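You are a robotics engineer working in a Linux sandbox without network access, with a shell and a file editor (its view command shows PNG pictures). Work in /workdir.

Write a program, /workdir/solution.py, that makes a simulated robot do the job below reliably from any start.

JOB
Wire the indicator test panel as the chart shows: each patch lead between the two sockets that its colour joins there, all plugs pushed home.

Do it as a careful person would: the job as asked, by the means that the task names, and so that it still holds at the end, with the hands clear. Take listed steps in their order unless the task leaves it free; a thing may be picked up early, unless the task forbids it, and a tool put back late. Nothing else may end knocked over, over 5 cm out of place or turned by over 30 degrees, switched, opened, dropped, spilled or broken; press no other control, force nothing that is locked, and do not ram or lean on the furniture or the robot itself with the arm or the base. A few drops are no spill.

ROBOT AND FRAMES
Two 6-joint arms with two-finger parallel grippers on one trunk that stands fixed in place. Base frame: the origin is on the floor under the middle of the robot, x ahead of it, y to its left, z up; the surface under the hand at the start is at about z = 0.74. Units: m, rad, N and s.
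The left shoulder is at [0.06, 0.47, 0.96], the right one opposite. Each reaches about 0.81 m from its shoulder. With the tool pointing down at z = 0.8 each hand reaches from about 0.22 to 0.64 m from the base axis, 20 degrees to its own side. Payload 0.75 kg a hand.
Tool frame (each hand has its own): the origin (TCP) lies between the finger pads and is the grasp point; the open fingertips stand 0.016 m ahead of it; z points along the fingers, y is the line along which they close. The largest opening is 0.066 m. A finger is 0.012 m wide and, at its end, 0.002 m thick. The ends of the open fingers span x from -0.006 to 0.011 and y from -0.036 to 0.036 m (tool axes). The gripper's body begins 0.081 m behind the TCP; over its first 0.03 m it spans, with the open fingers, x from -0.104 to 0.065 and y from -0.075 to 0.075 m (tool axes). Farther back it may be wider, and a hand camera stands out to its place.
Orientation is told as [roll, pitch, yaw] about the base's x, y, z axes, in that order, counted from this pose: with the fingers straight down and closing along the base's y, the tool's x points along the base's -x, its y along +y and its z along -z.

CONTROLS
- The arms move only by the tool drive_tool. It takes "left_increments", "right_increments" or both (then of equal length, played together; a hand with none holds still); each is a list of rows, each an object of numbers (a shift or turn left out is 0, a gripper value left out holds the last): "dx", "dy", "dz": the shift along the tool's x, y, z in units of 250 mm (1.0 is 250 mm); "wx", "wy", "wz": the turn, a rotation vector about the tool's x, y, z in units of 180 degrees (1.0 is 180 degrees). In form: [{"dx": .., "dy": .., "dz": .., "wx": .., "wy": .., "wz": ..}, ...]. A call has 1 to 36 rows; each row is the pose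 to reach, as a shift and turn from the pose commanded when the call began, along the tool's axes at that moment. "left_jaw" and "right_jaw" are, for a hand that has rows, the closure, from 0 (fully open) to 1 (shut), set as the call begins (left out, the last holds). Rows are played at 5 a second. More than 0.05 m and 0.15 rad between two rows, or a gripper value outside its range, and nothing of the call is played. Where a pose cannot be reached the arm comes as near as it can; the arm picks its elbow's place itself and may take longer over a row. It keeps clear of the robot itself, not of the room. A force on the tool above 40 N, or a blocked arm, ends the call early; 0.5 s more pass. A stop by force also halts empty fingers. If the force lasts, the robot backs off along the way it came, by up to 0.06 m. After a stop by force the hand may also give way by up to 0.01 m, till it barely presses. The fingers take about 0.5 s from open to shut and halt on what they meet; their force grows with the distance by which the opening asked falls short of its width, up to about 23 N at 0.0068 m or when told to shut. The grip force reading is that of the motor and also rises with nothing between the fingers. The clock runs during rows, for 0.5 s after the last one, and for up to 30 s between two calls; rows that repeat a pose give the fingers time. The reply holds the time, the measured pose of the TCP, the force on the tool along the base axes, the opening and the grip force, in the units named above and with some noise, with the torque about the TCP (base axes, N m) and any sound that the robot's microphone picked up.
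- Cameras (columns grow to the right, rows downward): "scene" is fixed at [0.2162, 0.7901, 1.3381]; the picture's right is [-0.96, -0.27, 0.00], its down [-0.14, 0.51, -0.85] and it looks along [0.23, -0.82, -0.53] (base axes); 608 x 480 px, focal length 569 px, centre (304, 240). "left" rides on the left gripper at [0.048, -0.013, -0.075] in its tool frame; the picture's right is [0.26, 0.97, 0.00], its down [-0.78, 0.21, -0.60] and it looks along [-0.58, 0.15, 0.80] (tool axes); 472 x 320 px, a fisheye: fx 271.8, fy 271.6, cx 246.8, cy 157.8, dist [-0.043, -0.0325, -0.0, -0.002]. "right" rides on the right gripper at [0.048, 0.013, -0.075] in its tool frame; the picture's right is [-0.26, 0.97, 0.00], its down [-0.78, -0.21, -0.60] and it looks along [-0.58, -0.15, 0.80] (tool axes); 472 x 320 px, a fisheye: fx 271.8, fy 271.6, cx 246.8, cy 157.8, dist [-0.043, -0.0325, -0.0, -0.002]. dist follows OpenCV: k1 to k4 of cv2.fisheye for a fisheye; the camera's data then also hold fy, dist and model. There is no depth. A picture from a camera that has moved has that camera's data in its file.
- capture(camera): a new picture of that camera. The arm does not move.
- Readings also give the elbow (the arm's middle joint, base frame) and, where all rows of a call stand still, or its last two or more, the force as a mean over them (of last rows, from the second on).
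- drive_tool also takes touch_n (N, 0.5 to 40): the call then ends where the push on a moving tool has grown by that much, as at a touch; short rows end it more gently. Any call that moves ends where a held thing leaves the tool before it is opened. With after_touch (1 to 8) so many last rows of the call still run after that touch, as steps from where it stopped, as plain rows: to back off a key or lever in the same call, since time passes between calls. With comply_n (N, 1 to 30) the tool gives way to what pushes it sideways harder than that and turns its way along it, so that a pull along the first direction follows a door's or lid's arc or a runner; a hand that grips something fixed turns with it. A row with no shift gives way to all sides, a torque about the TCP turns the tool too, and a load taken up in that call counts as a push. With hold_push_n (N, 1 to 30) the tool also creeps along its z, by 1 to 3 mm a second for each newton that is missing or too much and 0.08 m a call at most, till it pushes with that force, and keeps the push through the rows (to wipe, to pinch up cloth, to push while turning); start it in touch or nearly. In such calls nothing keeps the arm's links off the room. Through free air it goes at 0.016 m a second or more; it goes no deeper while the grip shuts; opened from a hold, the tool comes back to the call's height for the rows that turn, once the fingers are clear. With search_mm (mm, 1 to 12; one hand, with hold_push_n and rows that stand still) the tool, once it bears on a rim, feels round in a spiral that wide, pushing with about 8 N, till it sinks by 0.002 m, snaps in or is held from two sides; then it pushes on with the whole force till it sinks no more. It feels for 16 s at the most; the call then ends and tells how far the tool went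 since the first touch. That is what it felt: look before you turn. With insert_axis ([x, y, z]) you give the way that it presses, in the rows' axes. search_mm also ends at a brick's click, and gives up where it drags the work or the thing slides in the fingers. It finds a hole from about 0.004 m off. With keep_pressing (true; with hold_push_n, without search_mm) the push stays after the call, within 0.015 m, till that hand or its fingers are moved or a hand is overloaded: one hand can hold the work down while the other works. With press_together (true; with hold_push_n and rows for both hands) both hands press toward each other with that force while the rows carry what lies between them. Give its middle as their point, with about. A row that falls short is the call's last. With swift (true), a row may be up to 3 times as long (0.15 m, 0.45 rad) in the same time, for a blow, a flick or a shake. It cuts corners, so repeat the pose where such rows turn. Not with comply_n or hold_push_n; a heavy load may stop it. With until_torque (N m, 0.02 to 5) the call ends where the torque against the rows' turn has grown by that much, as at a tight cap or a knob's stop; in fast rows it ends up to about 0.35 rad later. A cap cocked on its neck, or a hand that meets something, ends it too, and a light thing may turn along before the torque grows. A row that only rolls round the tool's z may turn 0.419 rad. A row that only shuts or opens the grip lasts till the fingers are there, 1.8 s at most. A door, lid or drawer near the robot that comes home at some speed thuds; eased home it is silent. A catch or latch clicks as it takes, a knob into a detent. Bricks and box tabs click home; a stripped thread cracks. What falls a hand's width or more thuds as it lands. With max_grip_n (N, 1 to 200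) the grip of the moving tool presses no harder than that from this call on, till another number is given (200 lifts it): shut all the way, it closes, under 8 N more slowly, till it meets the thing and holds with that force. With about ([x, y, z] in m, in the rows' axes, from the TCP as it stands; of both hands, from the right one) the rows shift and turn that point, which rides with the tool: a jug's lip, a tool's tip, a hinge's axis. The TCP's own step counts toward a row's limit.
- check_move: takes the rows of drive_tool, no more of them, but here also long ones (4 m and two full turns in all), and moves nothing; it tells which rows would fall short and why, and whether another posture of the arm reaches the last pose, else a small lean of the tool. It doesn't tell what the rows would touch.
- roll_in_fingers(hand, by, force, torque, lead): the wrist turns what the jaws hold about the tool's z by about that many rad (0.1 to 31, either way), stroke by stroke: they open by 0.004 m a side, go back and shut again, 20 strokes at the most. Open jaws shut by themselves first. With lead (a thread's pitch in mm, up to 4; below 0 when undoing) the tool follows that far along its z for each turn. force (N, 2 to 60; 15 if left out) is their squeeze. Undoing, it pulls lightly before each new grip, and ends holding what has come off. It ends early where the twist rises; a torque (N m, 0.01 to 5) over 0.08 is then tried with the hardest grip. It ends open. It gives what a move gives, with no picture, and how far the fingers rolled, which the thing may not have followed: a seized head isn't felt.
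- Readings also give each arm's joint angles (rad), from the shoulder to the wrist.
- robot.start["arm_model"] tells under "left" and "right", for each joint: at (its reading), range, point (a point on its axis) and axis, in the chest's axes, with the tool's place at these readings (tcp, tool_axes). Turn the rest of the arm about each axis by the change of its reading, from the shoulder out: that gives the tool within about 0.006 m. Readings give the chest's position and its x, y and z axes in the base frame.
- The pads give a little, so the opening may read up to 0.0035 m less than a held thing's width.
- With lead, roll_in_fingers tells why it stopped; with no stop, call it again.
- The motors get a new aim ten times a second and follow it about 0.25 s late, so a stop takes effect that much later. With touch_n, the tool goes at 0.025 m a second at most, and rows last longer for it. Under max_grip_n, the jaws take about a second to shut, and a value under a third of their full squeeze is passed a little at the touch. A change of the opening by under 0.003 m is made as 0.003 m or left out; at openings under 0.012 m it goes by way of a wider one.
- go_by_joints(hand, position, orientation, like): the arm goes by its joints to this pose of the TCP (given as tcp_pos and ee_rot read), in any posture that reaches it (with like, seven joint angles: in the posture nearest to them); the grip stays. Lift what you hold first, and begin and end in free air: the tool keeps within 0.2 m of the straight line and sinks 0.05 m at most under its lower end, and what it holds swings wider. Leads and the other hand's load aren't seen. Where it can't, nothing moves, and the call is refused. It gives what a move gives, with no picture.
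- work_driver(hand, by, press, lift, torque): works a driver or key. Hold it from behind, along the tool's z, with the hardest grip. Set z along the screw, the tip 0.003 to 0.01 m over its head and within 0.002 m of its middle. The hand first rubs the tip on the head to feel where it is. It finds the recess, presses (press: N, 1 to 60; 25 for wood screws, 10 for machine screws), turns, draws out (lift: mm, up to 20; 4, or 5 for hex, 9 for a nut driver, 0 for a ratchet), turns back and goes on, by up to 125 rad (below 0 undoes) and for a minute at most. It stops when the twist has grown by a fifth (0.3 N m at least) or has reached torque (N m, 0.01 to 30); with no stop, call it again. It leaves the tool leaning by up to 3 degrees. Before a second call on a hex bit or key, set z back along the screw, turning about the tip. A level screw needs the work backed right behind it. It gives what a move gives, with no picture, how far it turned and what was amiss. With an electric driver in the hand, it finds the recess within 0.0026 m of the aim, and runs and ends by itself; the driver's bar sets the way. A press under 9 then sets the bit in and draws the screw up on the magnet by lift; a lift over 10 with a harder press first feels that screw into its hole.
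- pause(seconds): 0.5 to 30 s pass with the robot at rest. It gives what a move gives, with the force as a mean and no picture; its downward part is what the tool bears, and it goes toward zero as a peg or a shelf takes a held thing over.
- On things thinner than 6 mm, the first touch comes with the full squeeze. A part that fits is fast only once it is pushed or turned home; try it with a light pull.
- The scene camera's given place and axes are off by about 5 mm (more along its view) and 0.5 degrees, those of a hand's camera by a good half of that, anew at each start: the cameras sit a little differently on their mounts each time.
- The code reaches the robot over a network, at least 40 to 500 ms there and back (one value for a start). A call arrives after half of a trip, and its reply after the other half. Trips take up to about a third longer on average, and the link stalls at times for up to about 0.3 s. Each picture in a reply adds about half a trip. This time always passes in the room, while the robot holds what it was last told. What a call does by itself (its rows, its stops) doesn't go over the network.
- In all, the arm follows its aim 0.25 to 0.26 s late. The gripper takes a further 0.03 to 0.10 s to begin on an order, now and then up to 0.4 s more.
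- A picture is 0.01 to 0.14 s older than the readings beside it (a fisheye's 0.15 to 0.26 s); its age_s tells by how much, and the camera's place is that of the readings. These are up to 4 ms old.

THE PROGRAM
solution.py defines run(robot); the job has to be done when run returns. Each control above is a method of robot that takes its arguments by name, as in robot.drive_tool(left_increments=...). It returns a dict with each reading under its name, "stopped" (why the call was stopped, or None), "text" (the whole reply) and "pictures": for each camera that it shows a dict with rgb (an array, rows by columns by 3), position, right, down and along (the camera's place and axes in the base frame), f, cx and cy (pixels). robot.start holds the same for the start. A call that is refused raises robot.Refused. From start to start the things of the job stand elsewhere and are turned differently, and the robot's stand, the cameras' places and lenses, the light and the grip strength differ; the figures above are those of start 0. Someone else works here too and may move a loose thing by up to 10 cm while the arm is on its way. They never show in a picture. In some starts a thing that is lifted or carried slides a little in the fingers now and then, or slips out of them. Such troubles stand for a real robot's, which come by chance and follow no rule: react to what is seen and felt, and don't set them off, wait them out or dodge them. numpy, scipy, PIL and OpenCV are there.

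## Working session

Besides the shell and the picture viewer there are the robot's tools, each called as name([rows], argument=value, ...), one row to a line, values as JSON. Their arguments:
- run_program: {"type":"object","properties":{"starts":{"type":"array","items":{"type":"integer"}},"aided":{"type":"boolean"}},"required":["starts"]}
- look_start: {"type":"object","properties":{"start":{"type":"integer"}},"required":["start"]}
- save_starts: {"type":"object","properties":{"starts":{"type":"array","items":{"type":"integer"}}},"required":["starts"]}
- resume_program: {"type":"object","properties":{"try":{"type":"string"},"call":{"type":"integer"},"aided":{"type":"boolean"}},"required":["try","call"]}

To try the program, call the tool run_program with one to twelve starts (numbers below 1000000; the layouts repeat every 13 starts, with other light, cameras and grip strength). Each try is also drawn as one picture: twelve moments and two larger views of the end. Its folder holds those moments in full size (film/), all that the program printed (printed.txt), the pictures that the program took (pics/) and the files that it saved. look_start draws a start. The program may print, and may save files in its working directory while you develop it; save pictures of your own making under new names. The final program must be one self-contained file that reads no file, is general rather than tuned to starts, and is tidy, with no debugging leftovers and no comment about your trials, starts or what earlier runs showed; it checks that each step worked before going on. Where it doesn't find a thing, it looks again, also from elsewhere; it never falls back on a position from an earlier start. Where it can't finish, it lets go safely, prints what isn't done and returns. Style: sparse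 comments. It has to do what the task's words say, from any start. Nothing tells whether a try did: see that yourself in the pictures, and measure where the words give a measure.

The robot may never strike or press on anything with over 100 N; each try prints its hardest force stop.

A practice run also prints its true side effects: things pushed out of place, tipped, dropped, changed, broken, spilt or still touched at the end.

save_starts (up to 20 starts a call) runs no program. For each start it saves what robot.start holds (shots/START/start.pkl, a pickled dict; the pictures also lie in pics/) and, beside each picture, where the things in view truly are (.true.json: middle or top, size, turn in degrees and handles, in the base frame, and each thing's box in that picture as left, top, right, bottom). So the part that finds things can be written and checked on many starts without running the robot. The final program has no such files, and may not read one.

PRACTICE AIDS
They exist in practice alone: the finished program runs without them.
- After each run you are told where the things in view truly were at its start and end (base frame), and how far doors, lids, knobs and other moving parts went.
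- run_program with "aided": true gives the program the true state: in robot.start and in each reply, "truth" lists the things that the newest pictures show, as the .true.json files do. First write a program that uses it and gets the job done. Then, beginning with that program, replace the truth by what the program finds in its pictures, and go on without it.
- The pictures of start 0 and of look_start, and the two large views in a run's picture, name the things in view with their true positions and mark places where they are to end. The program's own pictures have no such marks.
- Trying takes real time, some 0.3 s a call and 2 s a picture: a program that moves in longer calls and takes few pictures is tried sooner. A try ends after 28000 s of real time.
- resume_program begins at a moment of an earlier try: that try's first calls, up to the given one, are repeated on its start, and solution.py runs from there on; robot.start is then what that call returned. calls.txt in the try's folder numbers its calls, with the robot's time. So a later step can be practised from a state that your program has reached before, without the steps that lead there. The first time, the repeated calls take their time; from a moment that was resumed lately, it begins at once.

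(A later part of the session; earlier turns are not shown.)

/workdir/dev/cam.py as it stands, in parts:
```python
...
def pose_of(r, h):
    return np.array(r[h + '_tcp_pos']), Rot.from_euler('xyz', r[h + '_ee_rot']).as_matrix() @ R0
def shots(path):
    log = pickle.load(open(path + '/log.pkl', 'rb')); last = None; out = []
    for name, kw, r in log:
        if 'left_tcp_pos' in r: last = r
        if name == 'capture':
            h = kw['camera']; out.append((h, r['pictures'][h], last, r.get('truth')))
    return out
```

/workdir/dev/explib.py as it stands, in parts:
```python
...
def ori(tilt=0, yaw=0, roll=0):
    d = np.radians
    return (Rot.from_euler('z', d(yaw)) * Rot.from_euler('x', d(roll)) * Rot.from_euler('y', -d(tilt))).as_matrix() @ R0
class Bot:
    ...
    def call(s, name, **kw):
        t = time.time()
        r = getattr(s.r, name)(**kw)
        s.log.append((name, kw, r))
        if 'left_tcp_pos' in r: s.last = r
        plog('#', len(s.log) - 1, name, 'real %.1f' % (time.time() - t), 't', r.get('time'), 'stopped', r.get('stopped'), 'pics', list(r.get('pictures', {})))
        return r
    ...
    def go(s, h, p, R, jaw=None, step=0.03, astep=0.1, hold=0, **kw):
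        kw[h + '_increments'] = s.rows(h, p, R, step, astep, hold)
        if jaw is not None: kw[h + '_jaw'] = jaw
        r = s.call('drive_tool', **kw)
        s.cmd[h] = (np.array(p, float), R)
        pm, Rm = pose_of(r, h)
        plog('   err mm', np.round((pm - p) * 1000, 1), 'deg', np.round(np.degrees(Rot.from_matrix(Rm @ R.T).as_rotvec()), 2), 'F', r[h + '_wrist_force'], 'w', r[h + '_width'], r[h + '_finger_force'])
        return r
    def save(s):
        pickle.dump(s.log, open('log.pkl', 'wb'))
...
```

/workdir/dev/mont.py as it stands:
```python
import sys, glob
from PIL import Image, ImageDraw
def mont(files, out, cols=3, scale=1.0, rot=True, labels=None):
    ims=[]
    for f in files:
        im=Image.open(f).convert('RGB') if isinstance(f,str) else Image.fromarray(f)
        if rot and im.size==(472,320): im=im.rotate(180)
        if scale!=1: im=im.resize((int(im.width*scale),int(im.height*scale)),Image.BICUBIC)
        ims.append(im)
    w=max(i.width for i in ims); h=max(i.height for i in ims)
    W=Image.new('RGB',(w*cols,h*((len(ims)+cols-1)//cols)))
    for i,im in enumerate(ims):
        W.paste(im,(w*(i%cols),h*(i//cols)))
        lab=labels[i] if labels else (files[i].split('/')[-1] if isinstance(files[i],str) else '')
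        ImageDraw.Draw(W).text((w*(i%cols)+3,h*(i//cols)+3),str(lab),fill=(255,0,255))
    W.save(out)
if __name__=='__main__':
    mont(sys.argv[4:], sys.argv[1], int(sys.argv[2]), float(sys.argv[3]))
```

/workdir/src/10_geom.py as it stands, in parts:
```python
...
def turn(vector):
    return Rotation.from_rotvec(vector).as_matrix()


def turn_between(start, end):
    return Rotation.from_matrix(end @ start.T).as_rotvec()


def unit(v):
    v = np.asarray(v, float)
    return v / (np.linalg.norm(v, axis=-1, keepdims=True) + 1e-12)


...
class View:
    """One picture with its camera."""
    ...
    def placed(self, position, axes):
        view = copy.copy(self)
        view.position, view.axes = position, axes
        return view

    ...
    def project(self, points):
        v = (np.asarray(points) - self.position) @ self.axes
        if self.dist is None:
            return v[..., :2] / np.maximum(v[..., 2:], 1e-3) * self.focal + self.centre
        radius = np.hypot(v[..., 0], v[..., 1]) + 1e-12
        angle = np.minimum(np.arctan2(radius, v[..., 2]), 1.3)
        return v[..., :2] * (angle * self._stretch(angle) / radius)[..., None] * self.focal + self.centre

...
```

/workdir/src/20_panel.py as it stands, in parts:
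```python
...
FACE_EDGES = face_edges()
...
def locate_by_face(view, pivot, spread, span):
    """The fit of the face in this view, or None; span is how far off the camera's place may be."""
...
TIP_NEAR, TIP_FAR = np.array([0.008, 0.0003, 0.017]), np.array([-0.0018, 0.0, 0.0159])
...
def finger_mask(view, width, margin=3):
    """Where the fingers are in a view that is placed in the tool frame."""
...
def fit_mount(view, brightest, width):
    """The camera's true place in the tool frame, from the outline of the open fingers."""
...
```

View /workdir/view/m.png

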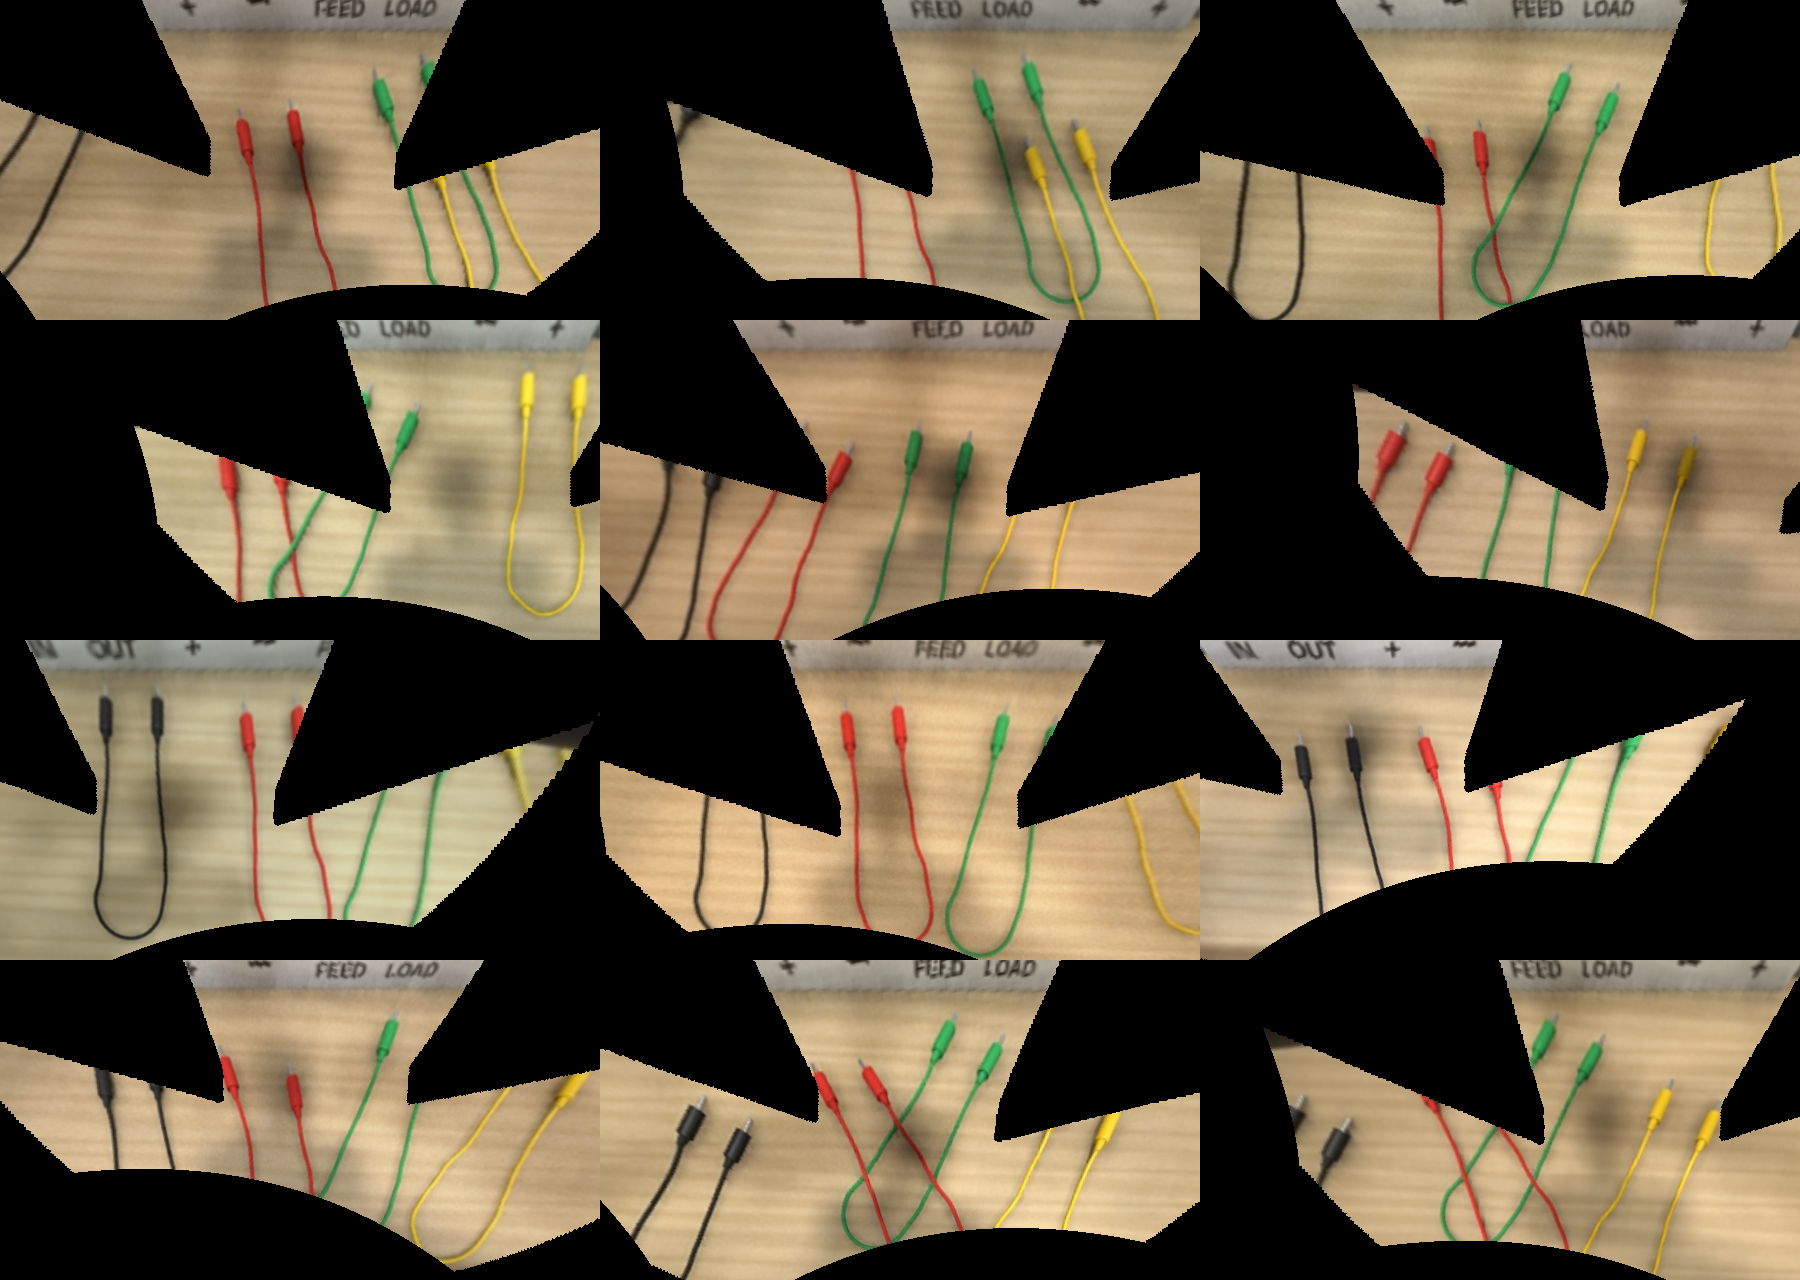

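```bash
cd /workdir; cat > src/40_arm.py <<'EOF'

# ---------------------------------------------------------------- the arms

class Linkage:
    """An arm's kinematics in the base frame, as its motors read them."""

    def __init__(self, model, chest):
        joints = [i for i, axis in enumerate(model["axis"]) if np.any(axis)]
        self.joints = joints
        self.home = np.array(model["at"])[joints]
        self.limits = np.array(model["range"])[joints]
        self.points = np.array(model["point"])[joints] + chest
        self.axes = unit(np.array(model["axis"])[joints])
        self.tcp = np.array(model["tcp"]) + chest
        u, _, vt = np.linalg.svd(np.array(model["tool_axes"]).T)
        self.tool = u @ vt

    def forward(self, angles):
        """The tool's place, its axes and the Jacobian."""
        rotation, shift, axes, points = np.eye(3), np.zeros(3), [], []
        for step, axis, point in zip(turn(self.axes * (angles - self.home)[:, None]), self.axes, self.points):
            axes.append(rotation @ axis)
            points.append(rotation @ point + shift)
            shift = shift + rotation @ (point - step @ point)
            rotation = rotation @ step
        place = rotation @ self.tcp + shift
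        return place, rotation @ self.tool, np.vstack([np.cross(axes, place - np.array(points)).T, np.array(axes).T])

    def solve(self, place, axes, angles):
        """Joint angles for a pose, near the given ones, and what is left of the way."""
        for _ in range(40):
            at, rotation, jacobian = self.forward(angles)
            miss = np.r_[place - at, turn_between(rotation, axes)]
            if np.abs(miss).max() < 1e-6:
                break
            step = np.linalg.solve(jacobian.T @ jacobian + 1e-5 * np.eye(6), jacobian.T @ miss)
            angles = angles + step / max(1.0, np.abs(step).max() / 0.4)
        return angles, np.abs(miss).max()

EOF
cat > dev/t_joint.py <<'EOF'
import sys,time,pickle; sys.path.insert(0,'dev')
exec(open('src/10_geom.py').read()+open('src/40_arm.py').read())
from cam import pose_of
np.set_printoptions(precision=1,suppress=True,linewidth=170)
import cv2
from mont import mont
data={h:[] for h in ('left','right')}
for s in (1,2,4,5,9,10):
    log=pickle.load(open(f'runs/003_start{s}/log.pkl','rb')); st=log[0][2]
    for h in ('left','right'):
        L=Linkage(st['arm_model'][h],np.array([0,0,0.96])); cmd=pose_of(st,h); qp=L.home; E=[]
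        for name,kw,r in log[1:]:
            if h+'_increments' not in kw: continue
            row=kw[h+'_increments'][-1]; d=np.array([row[k] for k in ('dx','dy','dz')])*.25; w=np.array([row[k] for k in ('wx','wy','wz')])*np.pi
            prev=cmd; cmd=(cmd[0]+cmd[1]@d,cmd[1]@turn(w))
            qr=np.array(r[h+'_joint angles'])[L.joints]
            qm,_=L.solve(*pose_of(r,h),qr); qc,_=L.solve(*cmd,qr)
            qb,_=L.solve(cmd[0]-0.2*(cmd[0]-prev[0]),cmd[1]@turn(-0.2*w),qr)
            E.append((qc-qb,qm-qc,qm-qr,qr))
            if s==1 and h=='left': print('dq',(qc-qb)*5000,'err',(qm-qc)*1000,'model',(qm-qr)*1000)
        E=np.array(E); o=[]
        for j in range(6):
            p=E[:,1,j][E[:,0,j]>0.01]; n=E[:,1,j][E[:,0,j]<-0.01]
            o.append('%5.1f±%.1f/%5.1f±%.1f'%(p.mean()*1e3,p.std()*1e3,n.mean()*1e3,n.std()*1e3))
        print(s,h[0],' | '.join(o))
EOF
python3 dev/t_joint.py 2>&1 | grep -v Warn
```

```text
dq [-509.8 -575.5  750.5 -123.1 -553.4 -398.6] err [ 0.5 13.2 -9.  11.6  3.  -2.4] model [ 1.4  0.3 -0.1 -1.4 -1.2  1.6]
dq [ 139.8  368.1 -405.5  116.7  177.6   90.3] err [ -3.8 -16.9  15.    0.1 -10.5  -0.1] model [-0.4 -0.1  0.5  0.1 -1.3 -0.5]
dq [ 104.9  114.9  216.9 -312.1 -370.   383. ] err [ -7.1 -16.9  -4.9  13.4   0.7 -16.7] model [-0.2  0.1 -0.8  2.1  0.3 -1.4]
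dq [ 138.4  582.7 -956.4  259.1  502.9    6.9] err [ 1.6 -8.4  3.9 -6.2  1.5  1.1] model [-1.1 -0.2 -2.5  0.3  1.7 -0.6]
dq [ -41.   126.6  146.  -382.5 -350.3  270.2] err [ -0.6  -9.6 -10.3   3.1   2.5  -3.8] model [ 0.1 -0.4 -0.2  0.1 -0.7 -0.6]
dq [-196.2  143.7  -65.5  333.9 -328.6 -366.8] err [  3.  -10.2   4.9 -10.    7.3  10.1] model [ 0.2  0.8 -0.5  0.9  0.7 -1.6]
dq [ -47.    -2.9   42.9 -192.4  166.    26.4] err [  1.8   6.  -13.9   9.3   0.9  -4.6] model [-1.2 -1.   1.  -0.5 -1.6 -0.7]
dq [-128.8 -104.4  204.   -21.6 -128.4  -81.1] err [  2.3  27.8 -11.2  13.    8.1 -10.2] model [-0.  -0.4 -0.4  0.1 -0.8 -0. ]
dq [131.8 -21.8  -5.1  12.4 217.4 516.3] err [ -2.   24.   -6.1   4.8  -2.  -11.3] model [ 0.2 -0.7  1.3 -1.  -0.8 -0.7]
dq [-109.1  235.7 -255.7  406.1  693.4 -698.5] err [ 2.6 -9.7  2.1  3.1 -0.8 -3. ] model [-0.4  0.7 -0.4  0.2  1.1 -1.1]
dq [0. 0. 0. 0. 0. 0.] err [ 2.1 -9.9  1.3 -0.  -0.5 -2.3] model [ 0.1  0.4 -0.1 -0.9 -0.6  1.7]
dq [0. 0. 0. 0. 0. 0.] err [ 1.2 -8.9 -0.4  1.6  3.9 -3.4] model [-0.8 -0.6  0.1  0.8  0.8 -1.4]
dq [0. 0. 0. 0. 0. 0.] err [ 1.1 -8.3 -2.3  2.8  2.1 -4.5] model [-0.9  0.1  0.2 -0.1  1.   1.5]
dq [ -147.1 -1005.6   283.1  -441.6    63.3   -31.5] err [-9.  11.3 -4.2 18.9 -8.5 -9.8] model [ 0.9  0.4 -0.3 -1.1  1.3  0.3]
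1 l  -2.9±3.1/ -0.1±4.5 | -12.0±3.5/ 17.4±7.4 |  -7.9±2.8/  6.5±5.0 |  -3.3±5.2/ 11.3±5.2 |  -3.2±4.6/  4.3±2.9 |  -8.0±6.5/ -1.4±7.3
1 r  -1.5±0.6/  3.3±2.0 | -15.3±2.3/ 15.4±7.0 |  -6.7±2.9/ 10.9±3.7 |  -2.2±4.6/  7.2±2.9 |  -6.6±3.7/  3.8±3.9 |  -2.9±3.4/  4.0±6.5
2 l   0.6±3.8/  2.1±1.0 |  -1.5±2.5/ 19.0±8.1 | -11.2±3.8/  4.7±1.0 | -14.8±5.8/  0.7±3.3 |  -1.5±2.0/  8.5±1.3 |   2.4±5.0/ 11.5±8.8
2 r  -4.8±2.1/  0.4±5.5 | -14.9±3.5/ 15.5±6.9 |  -7.8±2.5/  9.9±2.7 |   6.7±8.5/ 18.5±5.8 |  -5.5±3.9/  2.8±1.9 | -10.5±1.9/ -3.6±8.3
4 l  -1.7±0.8/  2.5±2.8 | -10.3±2.4/ 18.1±7.8 |  -9.1±1.1/  8.5±2.9 |  -7.9±6.3/  0.9±3.5 |  -0.0±3.9/  4.1±1.0 |  -4.3±2.3/  7.2±6.9
4 r  -3.5±2.3/ -1.5±4.9 | -18.8±3.0/ 10.9±8.2 |  -4.6±1.9/ 12.0±3.4 |   3.7±7.5/  9.3±6.6 |  -6.0±3.1/  2.1±2.7 |  -6.6±3.4/ -3.4±7.0
5 l  -0.9±1.8/  2.0±4.2 | -14.3±3.7/ 16.0±5.8 |  -4.3±6.4/  5.4±4.0 |  -4.1±4.9/  6.8±6.2 |  -3.4±5.0/  0.7±7.4 |  -1.0±3.2/  3.4±6.7
5 r   1.7±1.6/  4.2±2.1 | -15.7±0.9/ 13.8±8.4 |  -4.3±3.9/ 11.4±3.0 |  -7.5±3.6/  4.0±5.2 |  -4.9±1.1/  5.9±3.9 |  -1.9±5.0/ 10.7±4.1
9 l  -4.9±2.5/ -2.3±6.9 | -15.7±4.9/ 14.9±15.1 |  -2.6±11.4/  9.9±4.1 |  -1.9±2.8/  9.1±5.1 |  -5.8±4.2/  2.3±5.8 |  -5.0±2.7/ -4.0±11.4
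9 r  -4.2±4.4/  6.6±1.9 |  -8.8±4.9/ 22.9±9.5 | -13.4±6.4/  2.8±6.1 |  -2.5±4.1/  6.3±2.9 |  -0.4±3.3/  8.3±6.5 |  -5.6±5.6/  5.8±5.5
10 l  -3.5±3.1/  0.4±2.2 | -11.1±2.5/ 20.5±6.9 |  -7.9±1.6/  7.4±2.3 |  -1.6±3.2/ 11.2±4.3 |  -4.3±3.5/  5.4±1.0 |  -5.5±3.8/  1.4±6.5
10 r  -6.2±2.1/  2.5±3.3 | -14.5±4.0/ 15.2±6.9 |  -7.7±3.6/  8.4±5.5 |  -0.0±3.0/  9.8±2.5 |  -4.2±3.7/  3.9±3.8 |  -5.6±0.6/ -3.1±6.8
```

```bash
cd /workdir; cat > dev/t_joint2.py <<'EOF'
import sys,time,pickle; sys.path.insert(0,'dev')
exec(open('src/10_geom.py').read()+open('src/40_arm.py').read())
from cam import pose_of
np.set_printoptions(precision=2,suppress=True,linewidth=170)
for s in (1,2,4,9):
    log=pickle.load(open(f'runs/003_start{s}/log.pkl','rb')); st=log[0][2]
    for h in ('left','right'):
        L=Linkage(st['arm_model'][h],np.array([0,0,0.96])); E=[]
        def run(x):
            p,R=pose_of(st,h); cmd=(p+x[:3],turn(x[3:6])@R); E=[]
            for name,kw,r in log[1:]:
                if h+'_increments' not in kw: continue
                row=kw[h+'_increments'][-1]; d=np.array([row[k] for k in ('dx','dy','dz')])*.25; w=np.array([row[k] for k in ('wx','wy','wz')])*np.pi
                cmd=(cmd[0]+cmd[1]@d,cmd[1]@turn(w)); pm,Rm=pose_of(r,h)
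                qr=np.array(r[h+'_joint angles'])[L.joints]; J=L.forward(qr)[2]
                E.append((np.linalg.solve(J,np.r_[pm-cmd[0],turn_between(cmd[1],Rm)]),J.T@np.r_[r[h+'_wrist_force'],r[h+'_ft_torque']]))
            return np.array(E)
        from scipy.optimize import least_squares
        def res(x): E=run(x); return ((E[:,0]-E[:,1]*x[6:12]-x[12:18])*1000).ravel()
        x=least_squares(lambda x:np.r_[res(x),x[12:]*100,x[:6]*100],np.zeros(18)).x; E=run(x)
        print(s,h[0],'off',x[:6]*1000,'mrad/Nm',x[6:12]*1000,'bias',x[12:]*1000,'res',res(x).reshape(-1,6).std(0))
        if s==1 and h=='left': print(np.c_[E[:,0]*1000,E[:,1]])
EOF
python3 dev/t_joint2.py 2>&1 | grep -v Warn
```

```text
1 l off [-0.27 -0.74  4.43 -9.78 -9.2  -7.03] mrad/Nm [ 2.56  3.7   2.78 -9.13 -1.43 19.02] bias [-2.9   4.04  4.16  2.39  1.08  2.03] res [ 2.55 13.83  2.87  6.31  4.43  6.31]
[[  4.47  16.48  -5.17   5.3   11.13   8.92   0.39  -0.33  -2.93   0.06  -1.49   0.06]
 [ -4.12 -10.94  19.94  -1.25  -7.09   6.59  -0.24   0.56   2.96  -0.04   1.42  -0.07]
 [ -7.24 -10.94   0.21  13.67   4.9  -10.77   0.1   -1.22  -1.37  -0.1   -0.1    0.01]
 [ -1.32  -1.08  10.06  -2.64   1.16   4.38  -0.22   0.9    3.15  -0.07   2.04  -0.04]
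 [ -2.69  -2.39  -3.24   5.89   2.42  -0.01   0.78  -1.99  -1.68   0.04  -0.32   0.04]
 [  0.49  -3.71  14.94 -13.77   5.    17.94   0.67   0.7    3.51   0.24   2.06  -0.02]
 [ -0.85  12.27  -3.68   6.37  -0.63   2.45   0.44  -0.79  -1.85  -0.02  -1.15   0.05]
 [ -0.4   34.69  -2.19   6.73   7.53  -0.76   0.53   0.86  -2.54  -0.19  -1.47  -0.05]
 [ -3.96  31.38   1.68   3.95  -1.73  -5.4    0.56   1.42  -1.75  -0.2   -1.75  -0.12]
 [ -0.42  -4.29  13.19   2.8   -5.18   0.58   0.75   0.56   3.64  -0.26   2.04   0.02]
 [ -0.93  -4.53  12.49  -0.35  -4.92   1.33   0.59   0.34   2.45   0.04   1.42   0.03]
 [ -1.82  -3.53  10.76   1.31  -0.55   0.23   0.5    0.82   3.32  -0.34   1.71  -0.02]
 [ -1.96  -2.91   8.85   2.48  -2.29  -0.85   0.56   0.73   2.71  -0.31   1.33  -0.07]
 [ -4.86  14.59  -0.4   12.41  -0.23   1.7    0.44  -0.29  -2.69   0.12  -1.85   0.07]]
1 r off [-8.03  5.32  3.09  8.11 -7.97 20.8 ] mrad/Nm [  4.75   3.02   2.86  -9.84  -1.14 -71.97] bias [-20.03   1.75  -0.88   4.     4.64  -0.16] res [ 1.72 13.77  2.42  5.18  5.07  4.66]
2 l off [-1.42 -1.3   2.11 -2.2  -6.45 -7.64] mrad/Nm [  0.08  -0.88   1.93 -12.     0.09 -77.28] bias [-5.54 13.13 -6.44 -4.11  4.24  5.87] res [ 2.3  11.64  3.79  6.91  4.66  4.92]
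2 r off [-14.84   6.7    4.22  12.04  -0.85  34.57] mrad/Nm [  0.38   0.92   2.45  -4.15  -0.59 -46.65] bias [-33.75   1.84  -1.28   0.97   3.21  -0.41] res [ 3.52 13.68  2.88  6.54  4.46  6.35]
4 l off [-10.24 -12.07   0.94   0.9   -6.15 -43.26] mrad/Nm [  2.03   0.77   2.46 -14.17   0.03  44.89] bias [-42.94   2.94  -4.08   2.75   3.16  -1.93] res [ 2.12 14.5   3.48  4.62  3.12  5.53]
4 r off [  5.93  -5.51   2.95  11.02  -4.8  -11.52] mrad/Nm [  2.51   1.22   2.38  -2.28  -1.83 -25.78] bias [16.82 -1.46 -5.64  1.57 10.65  4.43] res [ 1.69 12.41  2.63  4.48  3.89  4.71]
9 l off [ 5.34  4.89  2.23 -2.92 -7.47  7.3 ] mrad/Nm [  5.42   4.69   1.89  -9.97  -0.14 -70.93] bias [13.96 -1.14  3.05  6.84  1.59  5.92] res [ 2.99 15.68  7.22  4.66  5.75  4.93]
9 r off [-7.71  9.04 -3.85 -3.61  1.93 32.83] mrad/Nm [ 6.37  2.13  2.65 -2.04 -2.22  8.02] bias [-30.91  -9.47  -3.12   4.31   8.     0.63] res [ 2.77 14.76  3.77  5.92  5.22  6.45]
```

```bash
cd /workdir; cat > dev/e3.py <<'EOF'
def run(robot):
    b = Bot(robot)
    try:
        h='left'; R=ori(20)
        for p in ([0.32,0.25,1.0],[0.32,0.24,0.92],[0.30,0.05,0.92]):
            b.go(h,p,ori(10)); b.call('capture', camera=h)
        p=np.array([0.49,0.20,0.785])
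        b.go(h,p+[-0.04,0,0.02],R); b.go(h,p,R); b.call('capture', camera=h)
        b.call('pause',seconds=1); b.call('pause',seconds=3); b.call('pause',seconds=5)
        for ax in (2,1,0):
            for d in [1]*7+[-1]*10+[1]*3:
                p=p+np.eye(3)[ax]*0.002*d
                b.go(h,p,R); b.call('capture', camera=h)
        b.go(h,[0.35,0.20,0.785],R,jaw=0.5)
        b.go(h,[0.35,0.20,0.735],R,step=0.002,touch_n=3); b.call('capture', camera=h)
        b.call('pause',seconds=1)
        b.call('drive_tool',left_increments=[{}]*3)
        b.call('capture', camera=h)
        for k in range(6):
            b.call('drive_tool',left_increments=[{'dz':-0.002/0.25*np.cos(0.35),'dx':-0.002/0.25*np.sin(0.35)}]); b.call('capture', camera=h)
    finally:
        b.save()
EOF
cat dev/explib.py dev/e3.py > solution.py
```

```text
(no output)
```

run_program(starts=[1], aided=true)

```text
start 1: the program ran to its end; ended at 124 s after 150 calls; force stops 0; side effects: none; picture: runs/004_start1/film.png
truly, at the start (base frame, m): red patch lead middle [0.313, 0.061, 0.742]; red banana plug middle [0.438, 0.111, 0.746], turned 101.0 degrees; red banana plug middle [0.447, 0.06, 0.746], turned 101.0 degrees; yellow patch lead middle [0.296, -0.15, 0.743]; yellow banana plug middle [0.41, -0.08, 0.746], turned 109.0 degrees; yellow banana plug middle [0.429, -0.128, 0.746], turned 111.0 degrees; black patch lead middle [0.372, 0.348, 0.742]; black banana plug middle [0.5, 0.305, 0.746], turned 60.0 degrees; black banana plug middle [0.474, 0.26, 0.746], turned 60.0 degrees; green patch lead middle [0.362, -0.095, 0.742]; green banana plug middle [0.479, -0.028, 0.746], turned 109.0 degrees; green banana plug middle [0.496, -0.077, 0.746], turned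 109.0 degrees
truly, at the end (base frame, m): red patch lead middle [0.313, 0.061, 0.742]; red banana plug middle [0.438, 0.111, 0.746], turned 101.0 degrees; red banana plug middle [0.447, 0.06, 0.746], turned 101.0 degrees; yellow patch lead middle [0.296, -0.15, 0.743]; yellow banana plug middle [0.41, -0.08, 0.746], turned 109.0 degrees; yellow banana plug middle [0.429, -0.128, 0.746], turned 111.0 degrees; black patch lead middle [0.372, 0.348, 0.742]; black banana plug middle [0.5, 0.305, 0.746], turned 60.0 degrees; black banana plug middle [0.474, 0.26, 0.746], turned 60.0 degrees; green patch lead middle [0.362, -0.095, 0.742]; green banana plug middle [0.479, -0.028, 0.746], turned 109.0 degrees; green banana plug middle [0.496, -0.077, 0.746], turned 109.0 degrees; carton leaflet middle [0.616, 0.055, 0.518], turned -90.0 degrees
```

```bash
cd /workdir; cat > dev/t_steps.py <<'EOF'
import sys,time,pickle; sys.path.insert(0,'dev')
exec(open('src/10_geom.py').read()+open('src/20_panel.py').read()+open('src/40_arm.py').read())
from cam import shots,pose_of
np.set_printoptions(precision=1,suppress=True,linewidth=200)
path='runs/004_start1'; h='left'
S=shots(path); log=pickle.load(open(path+'/log.pkl','rb')); st=log[0][2]
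v=View(S[0][1]); tp,tR=pose_of(S[0][2],h); v=v.placed(tR.T@(v.position-tp),tR.T@v.axes)
mp,sh=fit_mount(v,np.max([x[1]['rgb'].mean(2) for x in S[:3]],0),0.066); mR=v.axes
dp=-np.array([0.553,0.064,0.74]); dR=turn(np.radians([0.5,-3,-4.5]))
L=Linkage(st['arm_model'][h],np.array([0,0,0.96])); cmd=pose_of(st,h); last=st
for i,(name,kw,r) in enumerate(log):
    if i==0: continue
    if name!='capture':
        last=r
        if name=='drive_tool':
            row=kw[h+'_increments'][-1]; d=np.array([row.get(k,0) for k in ('dx','dy','dz')])*.25; w=np.array([row.get(k,0) for k in ('wx','wy','wz')])*np.pi
            cmd=(cmd[0]+cmd[1]@d,cmd[1]@turn(w))
        pm,Rm=pose_of(r,h); J=L.forward(np.array(r[h+'_joint angles'])[L.joints])[2]
        if i>6: print('\n%3d'%i,name[:1],'cmd',(cmd[0]-[0.49,0.2,0.785])*1000,'meas',(pm-[0.49,0.2,0.785])*1000,'qerr',np.round(np.linalg.solve(J,np.r_[pm-cmd[0],turn_between(cmd[1],Rm)])*1000).astype(int),'F',np.round(r[h+'_wrist_force']).astype(int),r['stopped'] or '',end='')
    elif i>6:
        v=View(r['pictures'][h]); v.clear[finger_mask(v.placed(mp,mR),last[h+'_width'])]=0
        tp,tR=pose_of(last,h); P=tp+dp; R=dR@tR; v=v.placed(P+R@mp,R@mR)
        f=locate_by_face(v,P,[0.01]*3+[0.03]*3,(0.02,0.03,0.03))
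        if f: dp=dp+f.x[:3]; dR=turn(f.x[3:6])@dR; print(' dp',(dp+[0.553,0.064,0.74])*1000,'pitch %.1f'%np.degrees(Rotation.from_matrix(dR).as_rotvec())[1],'tipz %.1f'%((tp+dp+dR@tR@TIP_NEAR)[2]*1000) if i>130 else '',end='')
print(); print([l[2]['text'] for l in log if l[2].get('stopped')][:1])
EOF
python3 dev/t_steps.py | tr -s ' '
```

```text
 7 d cmd [-40. 0. 20.] meas [-38.1 -4.9 26.9] qerr [ 5 -8 -14 8 10 1] F [ 1 -3 4] 
 8 d cmd [0. 0. 0.] meas [-2.1 -2.1 2.8] qerr [ 6 -9 5 1 0 4] F [-8 6 2] dp [-1.4 0.9 -3. ] pitch -3.2 
 10 p cmd [0. 0. 0.] meas [-0.8 -2.2 3. ] qerr [ 4 -7 2 0 0 5] F [-8 5 3] 
 11 p cmd [0. 0. 0.] meas [-0.1 -2.7 3.2] qerr [ 4 -6 -1 4 0 1] F [-5 3 2] 
 12 p cmd [0. 0. 0.] meas [ 0.4 -2.7 3. ] qerr [ 3 -4 -4 4 1 1] F [-4 2 2] 
 13 d cmd [0. 0. 2.] meas [ 0. -2.5 2.7] qerr [ 3 1 -4 4 0 1] F [-4 4 0] dp [-2.1 1. -3.3] pitch -3.3 
 15 d cmd [0. 0. 4.] meas [-0.3 -2.3 2.7] qerr [ 3 5 -6 4 0 1] F [-1 1 -1] dp [-2.2 0.9 -3.3] pitch -3.2 
 17 d cmd [0. 0. 6.] meas [-0.8 -1.8 2.5] qerr [ 3 10 -6 3 1 3] F [ 0 0 -2] dp [-2.5 1.2 -3.6] pitch -3.4 
 19 d cmd [0. 0. 8.] meas [-1.7 -1.2 2.2] qerr [ 3 13 -3 4 -3 0] F [ 0 0 -2] dp [-2.1 0.9 -3.4] pitch -3.4 
 21 d cmd [ 0. 0. 10.] meas [-2.1 -0.9 2.2] qerr [ 3 17 -2 3 -5 1] F [ 3 -2 -3] dp [-2.1 0.9 -3.3] pitch -3.2 
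 23 d cmd [ 0. 0. 12.] meas [-2.8 -0.2 2.1] qerr [ 3 21 -2 2 -3 3] F [ 3 -1 -4] dp [-2.1 0.9 -3.4] pitch -3.4 
 25 d cmd [ 0. 0. 14.] meas [-3.4 0.5 2.2] qerr [ 2 25 -3 5 -1 0] F [ 2 -2 -6] dp [-2. 0.9 -3.2] pitch -3.1 
 27 d cmd [ 0. 0. 12.] meas [-3.3 0.4 2.6] qerr [ 3 20 -3 3 4 2] F [ 5 -4 -3] dp [-2.1 0.9 -3.5] pitch -3.2 
 29 d cmd [ 0. 0. 10.] meas [-3. 0.2 2.8] qerr [ 2 16 -4 8 7 -4] F [ 2 -2 -2] dp [-2. 0.8 -3.3] pitch -3.1 
 31 d cmd [0. 0. 8.] meas [-2.5 -0.4 3.2] qerr [ 2 11 -4 10 7 -6] F [ 3 -2 0] dp [-2. 1. -3.4] pitch -3.3 
 33 d cmd [0. 0. 6.] meas [-1.6 -1. 3.3] qerr [ 2 7 -4 8 5 -4] F [ 4 -2 0] dp [-2.2 0.8 -3.2] pitch -3.4 
 35 d cmd [0. 0. 4.] meas [-1.3 -1.2 3.4] qerr [ 2 2 -4 9 7 -3] F [-1 0 1] dp [-2. 0.8 -2.9] pitch -3.1 
 37 d cmd [0. 0. 2.] meas [-0.6 -1.9 3.8] qerr [ 3 -2 -6 10 9 -5] F [1 0 3] dp [-2.1 1. -3.2] pitch -3.3 
 39 d cmd [0. 0. 0.] meas [-0.1 -2.1 3.9] qerr [ 2 -6 -4 9 8 -4] F [-1 1 3] dp [-2.2 0.8 -3.3] pitch -3.2 
 41 d cmd [ 0. 0. -2.] meas [ 0.7 -2.5 3.5] qerr [ 2 -10 -3 9 4 -6] F [-1 1 3] dp [-2.3 0.5 -3.6] pitch -3.5 
 43 d cmd [ 0. 0. -4.] meas [ 0.9 -3. 2.2] qerr [ 3 -10 -5 9 6 -5] F [0 1 5] dp [-2. 0.9 -3.2] pitch -3.1 
 45 d cmd [ 0. 0. -6.] meas [ 0.9 -2.7 0.5] qerr [ 2 -12 -4 9 6 -6] F [-1 1 4] dp [-2.2 0.4 -3.5] pitch -3.2 
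 47 d cmd [ 0. 0. -4.] meas [ 0.8 -2.8 -0.3] qerr [ 2 -6 -4 5 0 -1] F [-1 1 3] dp [-2.1 0.7 -3.4] pitch -3.2 
 49 d cmd [ 0. 0. -2.] meas [ 0.6 -2.6 -0.6] qerr [ 3 0 -5 3 -1 2] F [0 0 1] dp [-2. 0.7 -3.6] pitch -3.3 
 51 d cmd [0. 0. 0.] meas [-0.1 -2. -1. ] qerr [ 2 4 -3 4 -4 1] F [ 2 -2 -1] dp [-2. 0.6 -3.7] pitch -3.4 
 53 d cmd [0. 2. 0.] meas [-0.1 -1.3 -1.6] qerr [ 5 8 -8 3 0 1] F [ 5 -4 -1] dp [-2.2 0.9 -3.4] pitch -3.3 
 55 d cmd [0. 4. 0.] meas [-0.3 0.7 -2.2] qerr [ 5 9 -9 5 2 0] F [ 5 -5 0] dp [-2.2 1.1 -4.1] pitch -3.4 
 57 d cmd [0. 6. 0.] meas [-1.3 3.7 -4.4] qerr [ 5 14 -10 5 7 1] F [ 6 -5 -2] dp [-2. 1. -3.8] pitch -3.7 
 59 d cmd [0. 8. 0.] meas [-0.9 5.8 -4.9] qerr [ 4 15 -11 5 6 1] F [ 6 -5 -1] dp [-1.8 0.9 -3.8] pitch -3.6 
 61 d cmd [ 0. 10. 0.] meas [-1. 8.5 -6.3] qerr [ 3 18 -10 3 4 2] F [ 7 -6 -2] dp [-1.8 1.1 -3.9] pitch -3.6 
 63 d cmd [ 0. 12. 0.] meas [-2.8 11. -8.7] qerr [ 5 21 -8 4 6 4] F [ 8 -7 -4] dp [-1.7 1.1 -3.9] pitch -3.8 
 65 d cmd [ 0. 14. 0.] meas [-2.9 13.1 -9.3] qerr [ 4 23 -8 6 5 0] F [ 9 -6 -4] dp [-1.5 1.1 -4.1] pitch -3.7 
 67 d cmd [ 0. 12. 0.] meas [-3. 13.3 -9.2] qerr [ 0 19 -2 5 1 -3] F [ 3 -3 -3] dp [-1.5 0.9 -4. ] pitch -3.7 
 69 d cmd [ 0. 10. 0.] meas [-3.2 12.4 -8.8] qerr [-2 16 3 6 -1 -7] F [-3 4 -4] dp [-1.6 0.7 -4.2] pitch -3.7 
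 71 d cmd [0. 8. 0.] meas [-3.5 10.3 -7.9] qerr [-1 13 6 7 -3 -8] F [-3 3 -2] dp [-1.5 0.6 -3.8] pitch -3.6 
 73 d cmd [0. 6. 0.] meas [-3.2 7.7 -6.6] qerr [ 0 10 7 4 -5 -1] F [-5 4 -2] dp [-1.8 0.7 -4. ] pitch -3.7 
 75 d cmd [0. 4. 0.] meas [-3.2 5.6 -5.6] qerr [ 0 7 7 4 -4 -3] F [-5 5 -2] dp [-1.6 0.8 -3.6] pitch -3.7 
 77 d cmd [0. 2. 0.] meas [-2.6 3. -3.6] qerr [ 0 3 7 5 -3 -3] F [-6 4 0] dp [-1.9 0.9 -3.8] pitch -3.7 
 79 d cmd [0. 0. 0.] meas [-1.8 1.1 -1.9] qerr [-1 0 7 3 -3 -4] F [-6 5 -1] dp [-2.4 -0. -3.6] pitch -3.5 
 81 d cmd [ 0. -2. 0.] meas [-1.3 -1.1 -0.4] qerr [-1 -2 5 5 -1 -7] F [-6 6 1] dp [-2. 0.1 -3.1] pitch -3.2 
 83 d cmd [ 0. -4. 0.] meas [-1.1 -3.6 1.1] qerr [ 0 -5 5 5 0 -6] F [-7 7 1] dp [-1.8 0.3 -2.9] pitch -3.2 
 85 d cmd [ 0. -6. 0.] meas [ 0. -6.3 3.2] qerr [ 0 -8 2 3 2 -4] F [-8 6 3] dp [-1.9 1. -3.3] pitch -3.2 
 87 d cmd [ 0. -4. 0.] meas [ 0.2 -6.6 3.4] qerr [ 4 -4 -6 4 7 -2] F [-3 2 3] dp [-1.9 1.1 -3.4] pitch -3.1 
 89 d cmd [ 0. -2. 0.] meas [ 0.5 -6.1 3.2] qerr [ 5 -1 -10 7 7 -3] F [ 3 -3 2] dp [-1.9 1. -3.4] pitch -3.1 
 91 d cmd [0. 0. 0.] meas [ 0.1 -4.1 1.6] qerr [ 6 2 -10 7 6 0] F [ 3 -4 1] dp [-2. 0.9 -3.4] pitch -3.3 
 93 d cmd [2. 0. 0.] meas [ 1. -2.3 1.2] qerr [ 5 -2 -2 2 3 2] F [-1 1 2] dp [-2.1 0.8 -3.3] pitch -3.3 
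 95 d cmd [4. 0. 0.] meas [ 2.2 -1.8 1.6] qerr [ 4 -5 4 4 -1 1] F [-9 6 2] dp [-1.8 0.9 -2.7] pitch -3.0 
 97 d cmd [6. 0. 0.] meas [ 4.4 -1.9 2.9] qerr [ 4 -9 6 4 -2 1] F [-10 6 2] dp [-2. 1. -2.8] pitch -3.1 
 99 d cmd [8. 0. 0.] meas [ 6.6 -2.2 3.1] qerr [ 4 -9 5 3 -2 2] F [-10 6 2] dp [-1.9 0.9 -2.8] pitch -3.1 
101 d cmd [10. 0. 0.] meas [ 9.2 -2.4 3.2] qerr [ 3 -8 2 5 -1 -2] F [-9 5 2] dp [-2.3 0.9 -2.9] pitch -3.2 
103 d cmd [12. 0. 0.] meas [11.1 -2.7 3. ] qerr [ 4 -7 2 5 -1 -1] F [-10 7 2] dp [-2. 0.9 -2.6] pitch -3.1 
105 d cmd [14. 0. 0.] meas [12.1 -2.3 3. ] qerr [ 5 -10 7 3 -4 1] F [-10 6 3] dp [-1.3 0.7 -2.1] pitch -3.1 
107 d cmd [12. 0. 0.] meas [12.9 -2.4 3.4] qerr [ 2 -4 -5 7 3 -4] F [0 0 3] dp [-2. 0.8 -2.5] pitch -3.1 
109 d cmd [10. 0. 0.] meas [11.6 -1.6 2.2] qerr [-1 0 -9 9 6 -7] F [ 4 -3 2] dp [-1.8 0.7 -2.6] pitch -3.1 
111 d cmd [8. 0. 0.] meas [ 9. -1.7 0.5] qerr [ 1 3 -9 6 5 -1] F [ 5 -3 2] dp [-2. 0.9 -3. ] pitch -3.0 
113 d cmd [6. 0. 0.] meas [ 6.6 -1.1 -1.6] qerr [ 0 8 -10 7 6 -3] F [ 6 -4 0] dp [-1.6 1. -3. ] pitch -3.1 
115 d cmd [4. 0. 0.] meas [ 4.3 -0.7 -3.3] qerr [ 0 12 -12 9 8 -4] F [ 6 -5 -1] dp [-1.7 0.6 -3.2] pitch -3.2 
117 d cmd [2. 0. 0.] meas [ 2.2 -0.7 -5. ] qerr [ -1 16 -14 11 8 -6] F [ 6 -4 -1] dp [-2. 0.8 -3.4] pitch -3.4 
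119 d cmd [0. 0. 0.] meas [-0.9 0. -7.4] qerr [ 0 20 -13 10 9 -5] F [ 7 -5 -3] dp [-2. 0.6 -3.5] pitch -3.4 
121 d cmd [-2. 0. 0.] meas [-2.7 -0.3 -8.3] qerr [ 0 23 -14 10 7 -7] F [ 8 -5 -3] dp [-1.7 0.6 -3.8] pitch -3.7 
123 d cmd [-4. 0. 0.] meas [ -5.6 0.4 -10.4] qerr [ 0 26 -12 9 6 -4] F [ 9 -7 -4] dp [-1.7 0.5 -4.2] pitch -3.7 
125 d cmd [-6. 0. 0.] meas [ -8.7 1. -12.5] qerr [ 1 30 -11 8 7 -3] F [10 -7 -5] dp [-1.6 0.7 -4.6] pitch -3.9 
127 d cmd [-4. 0. 0.] meas [ -8.9 1. -12.3] qerr [ 4 25 -2 6 4 0] F [ 2 -2 -4] dp [-1.5 0.6 -4.6] pitch -3.9 
129 d cmd [-2. 0. 0.] meas [ -8.5 1.2 -11.8] qerr [ 5 21 5 4 1 2] F [-2 0 -3] dp [-1.5 0.6 -4.7] pitch -4.1 
131 d cmd [0. 0. 0.] meas [-4.8 0. -9.1] qerr [ 4 17 2 6 1 -2] F [-4 3 -2] dp [-1.7 0.6 -4.2] pitch -3.9 tipz 13.0
133 d cmd [-140. 0. 0.] meas [-139. 1.4 -6.5] qerr [ -5 22 -11 10 3 -11] F [ 6 -7 -5] 
134 d cmd [-140. 0. -50.] meas [-137.9 -2.5 -5.5] qerr [ -2 -121 -10 148 98 -166] F [ 2 -2 -2] stopped in row 6 (left hand): the force on the tool changed by as much as was asked; the commanded pose now lies on the row's line, as far along as the tool got dp [ -4.7 -1.2 -10.9] pitch -3.2 tipz 9.8
136 p cmd [-140. 0. -50.] meas [-138.2 -2.1 -5.7] qerr [ -2 -121 -10 148 99 -166] F [ 2 -3 -2] 
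137 d cmd [-140. 0. -50.] meas [-138.3 -1.8 -5.8] qerr [ -2 -121 -9 147 99 -165] F [ 2 -4 -1] dp [ -4.3 -2.1 -11.1] pitch -3.2 tipz 9.3
139 d cmd [-140. 0. -48.] meas [-138.6 -1.3 -5.9] qerr [ -2 -116 -9 143 97 -161] F [ 3 -2 -4] dp [ -4.9 -1.7 -11.6] pitch -3.3 tipz 8.7
141 d cmd [-140. 0. -46.] meas [-139.7 -0.3 -6.2] qerr [ -1 -111 -7 137 97 -152] F [ 3 -2 -4] dp [ -4.4 -2. -11.8] pitch -3.3 tipz 8.2
143 d cmd [-140. 0. -44.] meas [-140.4 0.5 -6.7] qerr [ -1 -104 -7 134 96 -151] F [ 3 -2 -6] dp [ -4.3 -1.7 -11.1] pitch -3.3 tipz 8.4
145 d cmd [-140. 0. -42.] meas [-141.1 1.4 -6.1] qerr [ -1 -101 -6 132 98 -151] F [ 3 -4 -7] dp [ -4.2 -1.5 -11.1] pitch -3.2 tipz 9.0
147 d cmd [-140. 0. -40.] meas [-141.1 1.2 -4.5] qerr [ -1 -99 -8 129 99 -145] F [ 3 -3 -7] dp [ -4.3 -1.7 -10.6] pitch -3.0 tipz 11.2
149 d cmd [-140. 0. -38.] meas [-141.4 1.2 -2.4] qerr [ 0 -99 -8 127 100 -142] F [ 2 -3 -7] dp [ -4.3 -1.2 -10.4] pitch -3.0 tipz 13.4
["time: 110.8\nleft_tcp_pos: [0.3521, 0.1975, 0.7795]\nleft_ee_rot: [-0.009, -0.352, 0.002]\nleft_wrist_force: [2.3, -2.0, -1.5]\nleft_ft_torque: [-0.26, -0.08, -0.1]\nleft_width: 0.033\nleft_finger_force: 0.1\nleft_joint angles: [0.881, 0.417, 0.0, 2.101, -0.618, 0.466, 1.415]\nleft_elbow: [0.1721, 0.3339, 1.21]\nright_tcp_pos: [0.3405, -0.0977, 1.0374]\nright_ee_rot: [-0.009, 0.01, 0.0]\nright_wrist_force: [0.6, -0.1, -0.2]\nright_ft_torque: [0.01, 0.04, 0.03]\nright_width: 0.066\nright_finger_force: 0.0\nright_joint angles: [0.923, 0.391, 0.0, 1.103, 0.003, 1.66, 0.923]\nright_elbow: [0.162, -0.3349, 1.2151]\nleft joints allow a turn about the tool's z of: [4.363, -1.571]\nchest position: [0.0, 0.0001, 0.9599]\nchest axes: [[1.0, 0.0, 0.0], [0.0, 1.0, 0.0], [0.0, 0.0, 1.0]]\nstopped in row 6 (left hand): the force on the tool changed by as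 much as was asked; the commanded pose now lies on the row's line, as far along as the tool got"]
```

```bash
cd /workdir; cat >> dev/mont.py <<'EOF'
import cv2, numpy as np
def overlay(view, pixels, fit=None, scale=2, im=None):
    if im is None: im=cv2.resize(view.rgb,None,fx=scale,fy=scale,interpolation=cv2.INTER_CUBIC)
    for i,u in enumerate(pixels):
        if fit is not None and not fit.visible[i]: continue
        col=(0,255,255) if fit is None else ((0,255,0) if fit.inliers[i] else (255,0,255))
        cv2.circle(im,tuple(int(round(((a+.5)*scale-.5)*8)) for a in u),8,col,-1,cv2.LINE_AA,3)
    return im
EOF
cat > dev/t_x.py <<'EOF'
import sys,time,pickle; sys.path.insert(0,'dev')
exec(open('src/10_geom.py').read()+open('src/20_panel.py').read()+open('src/40_arm.py').read())
from cam import shots,pose_of
from mont import *
np.set_printoptions(precision=1,suppress=True,linewidth=200)
path='runs/004_start1'; h='left'
S=shots(path)
v=View(S[0][1]); tp,tR=pose_of(S[0][2],h); v=v.placed(tR.T@(v.position-tp),tR.T@v.axes)
mp,sh=fit_mount(v,np.max([x[1]['rgb'].mean(2) for x in S[:3]],0),0.066); mR=v.axes
ims=[]
for k in (-3,5):
    dp=-np.array([0.553,0.064,0.74]); dR=turn(np.radians([0.5,-2,-4.5])); _,p,last,tr=S[k]
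    v0=View(p); v0.clear[finger_mask(v0.placed(mp,mR),last[h+'_width'])]=0
    tp,tR=pose_of(last,h); P=tp+dp; R=dR@tR; v=v0.placed(P+R@mp,R@mR)
    f=locate_by_face(v,P,[0.01]*3+[0.03]*3,(0.02,0.03,0.03)); print(f.x*1000,np.sqrt(np.diag(f.cov))*1000,f.inliers.sum())
    R=turn(f.x[3:6])@R; v=v0.placed(P+f.x[:3]+R@mp,R@mR)
    ims.append(overlay(v,v.project(FACE_EDGES[0]),f)[::-1,::-1])
mont(ims,'view/m.png',2)
EOF
python3 dev/t_x.py
```

```text
[ -3.6  -1.6  -6.9  -3.9   0.7  -3.4 -31.3] [ 0.9  3.   3.9  2.7 19.  14.5 68.5] 99
[ -2.1   1.   -3.1   6.3 -19.3  -2.6  96.6] [ 0.4  0.3  0.4  2.   7.4  3.8 73.1] 97
```

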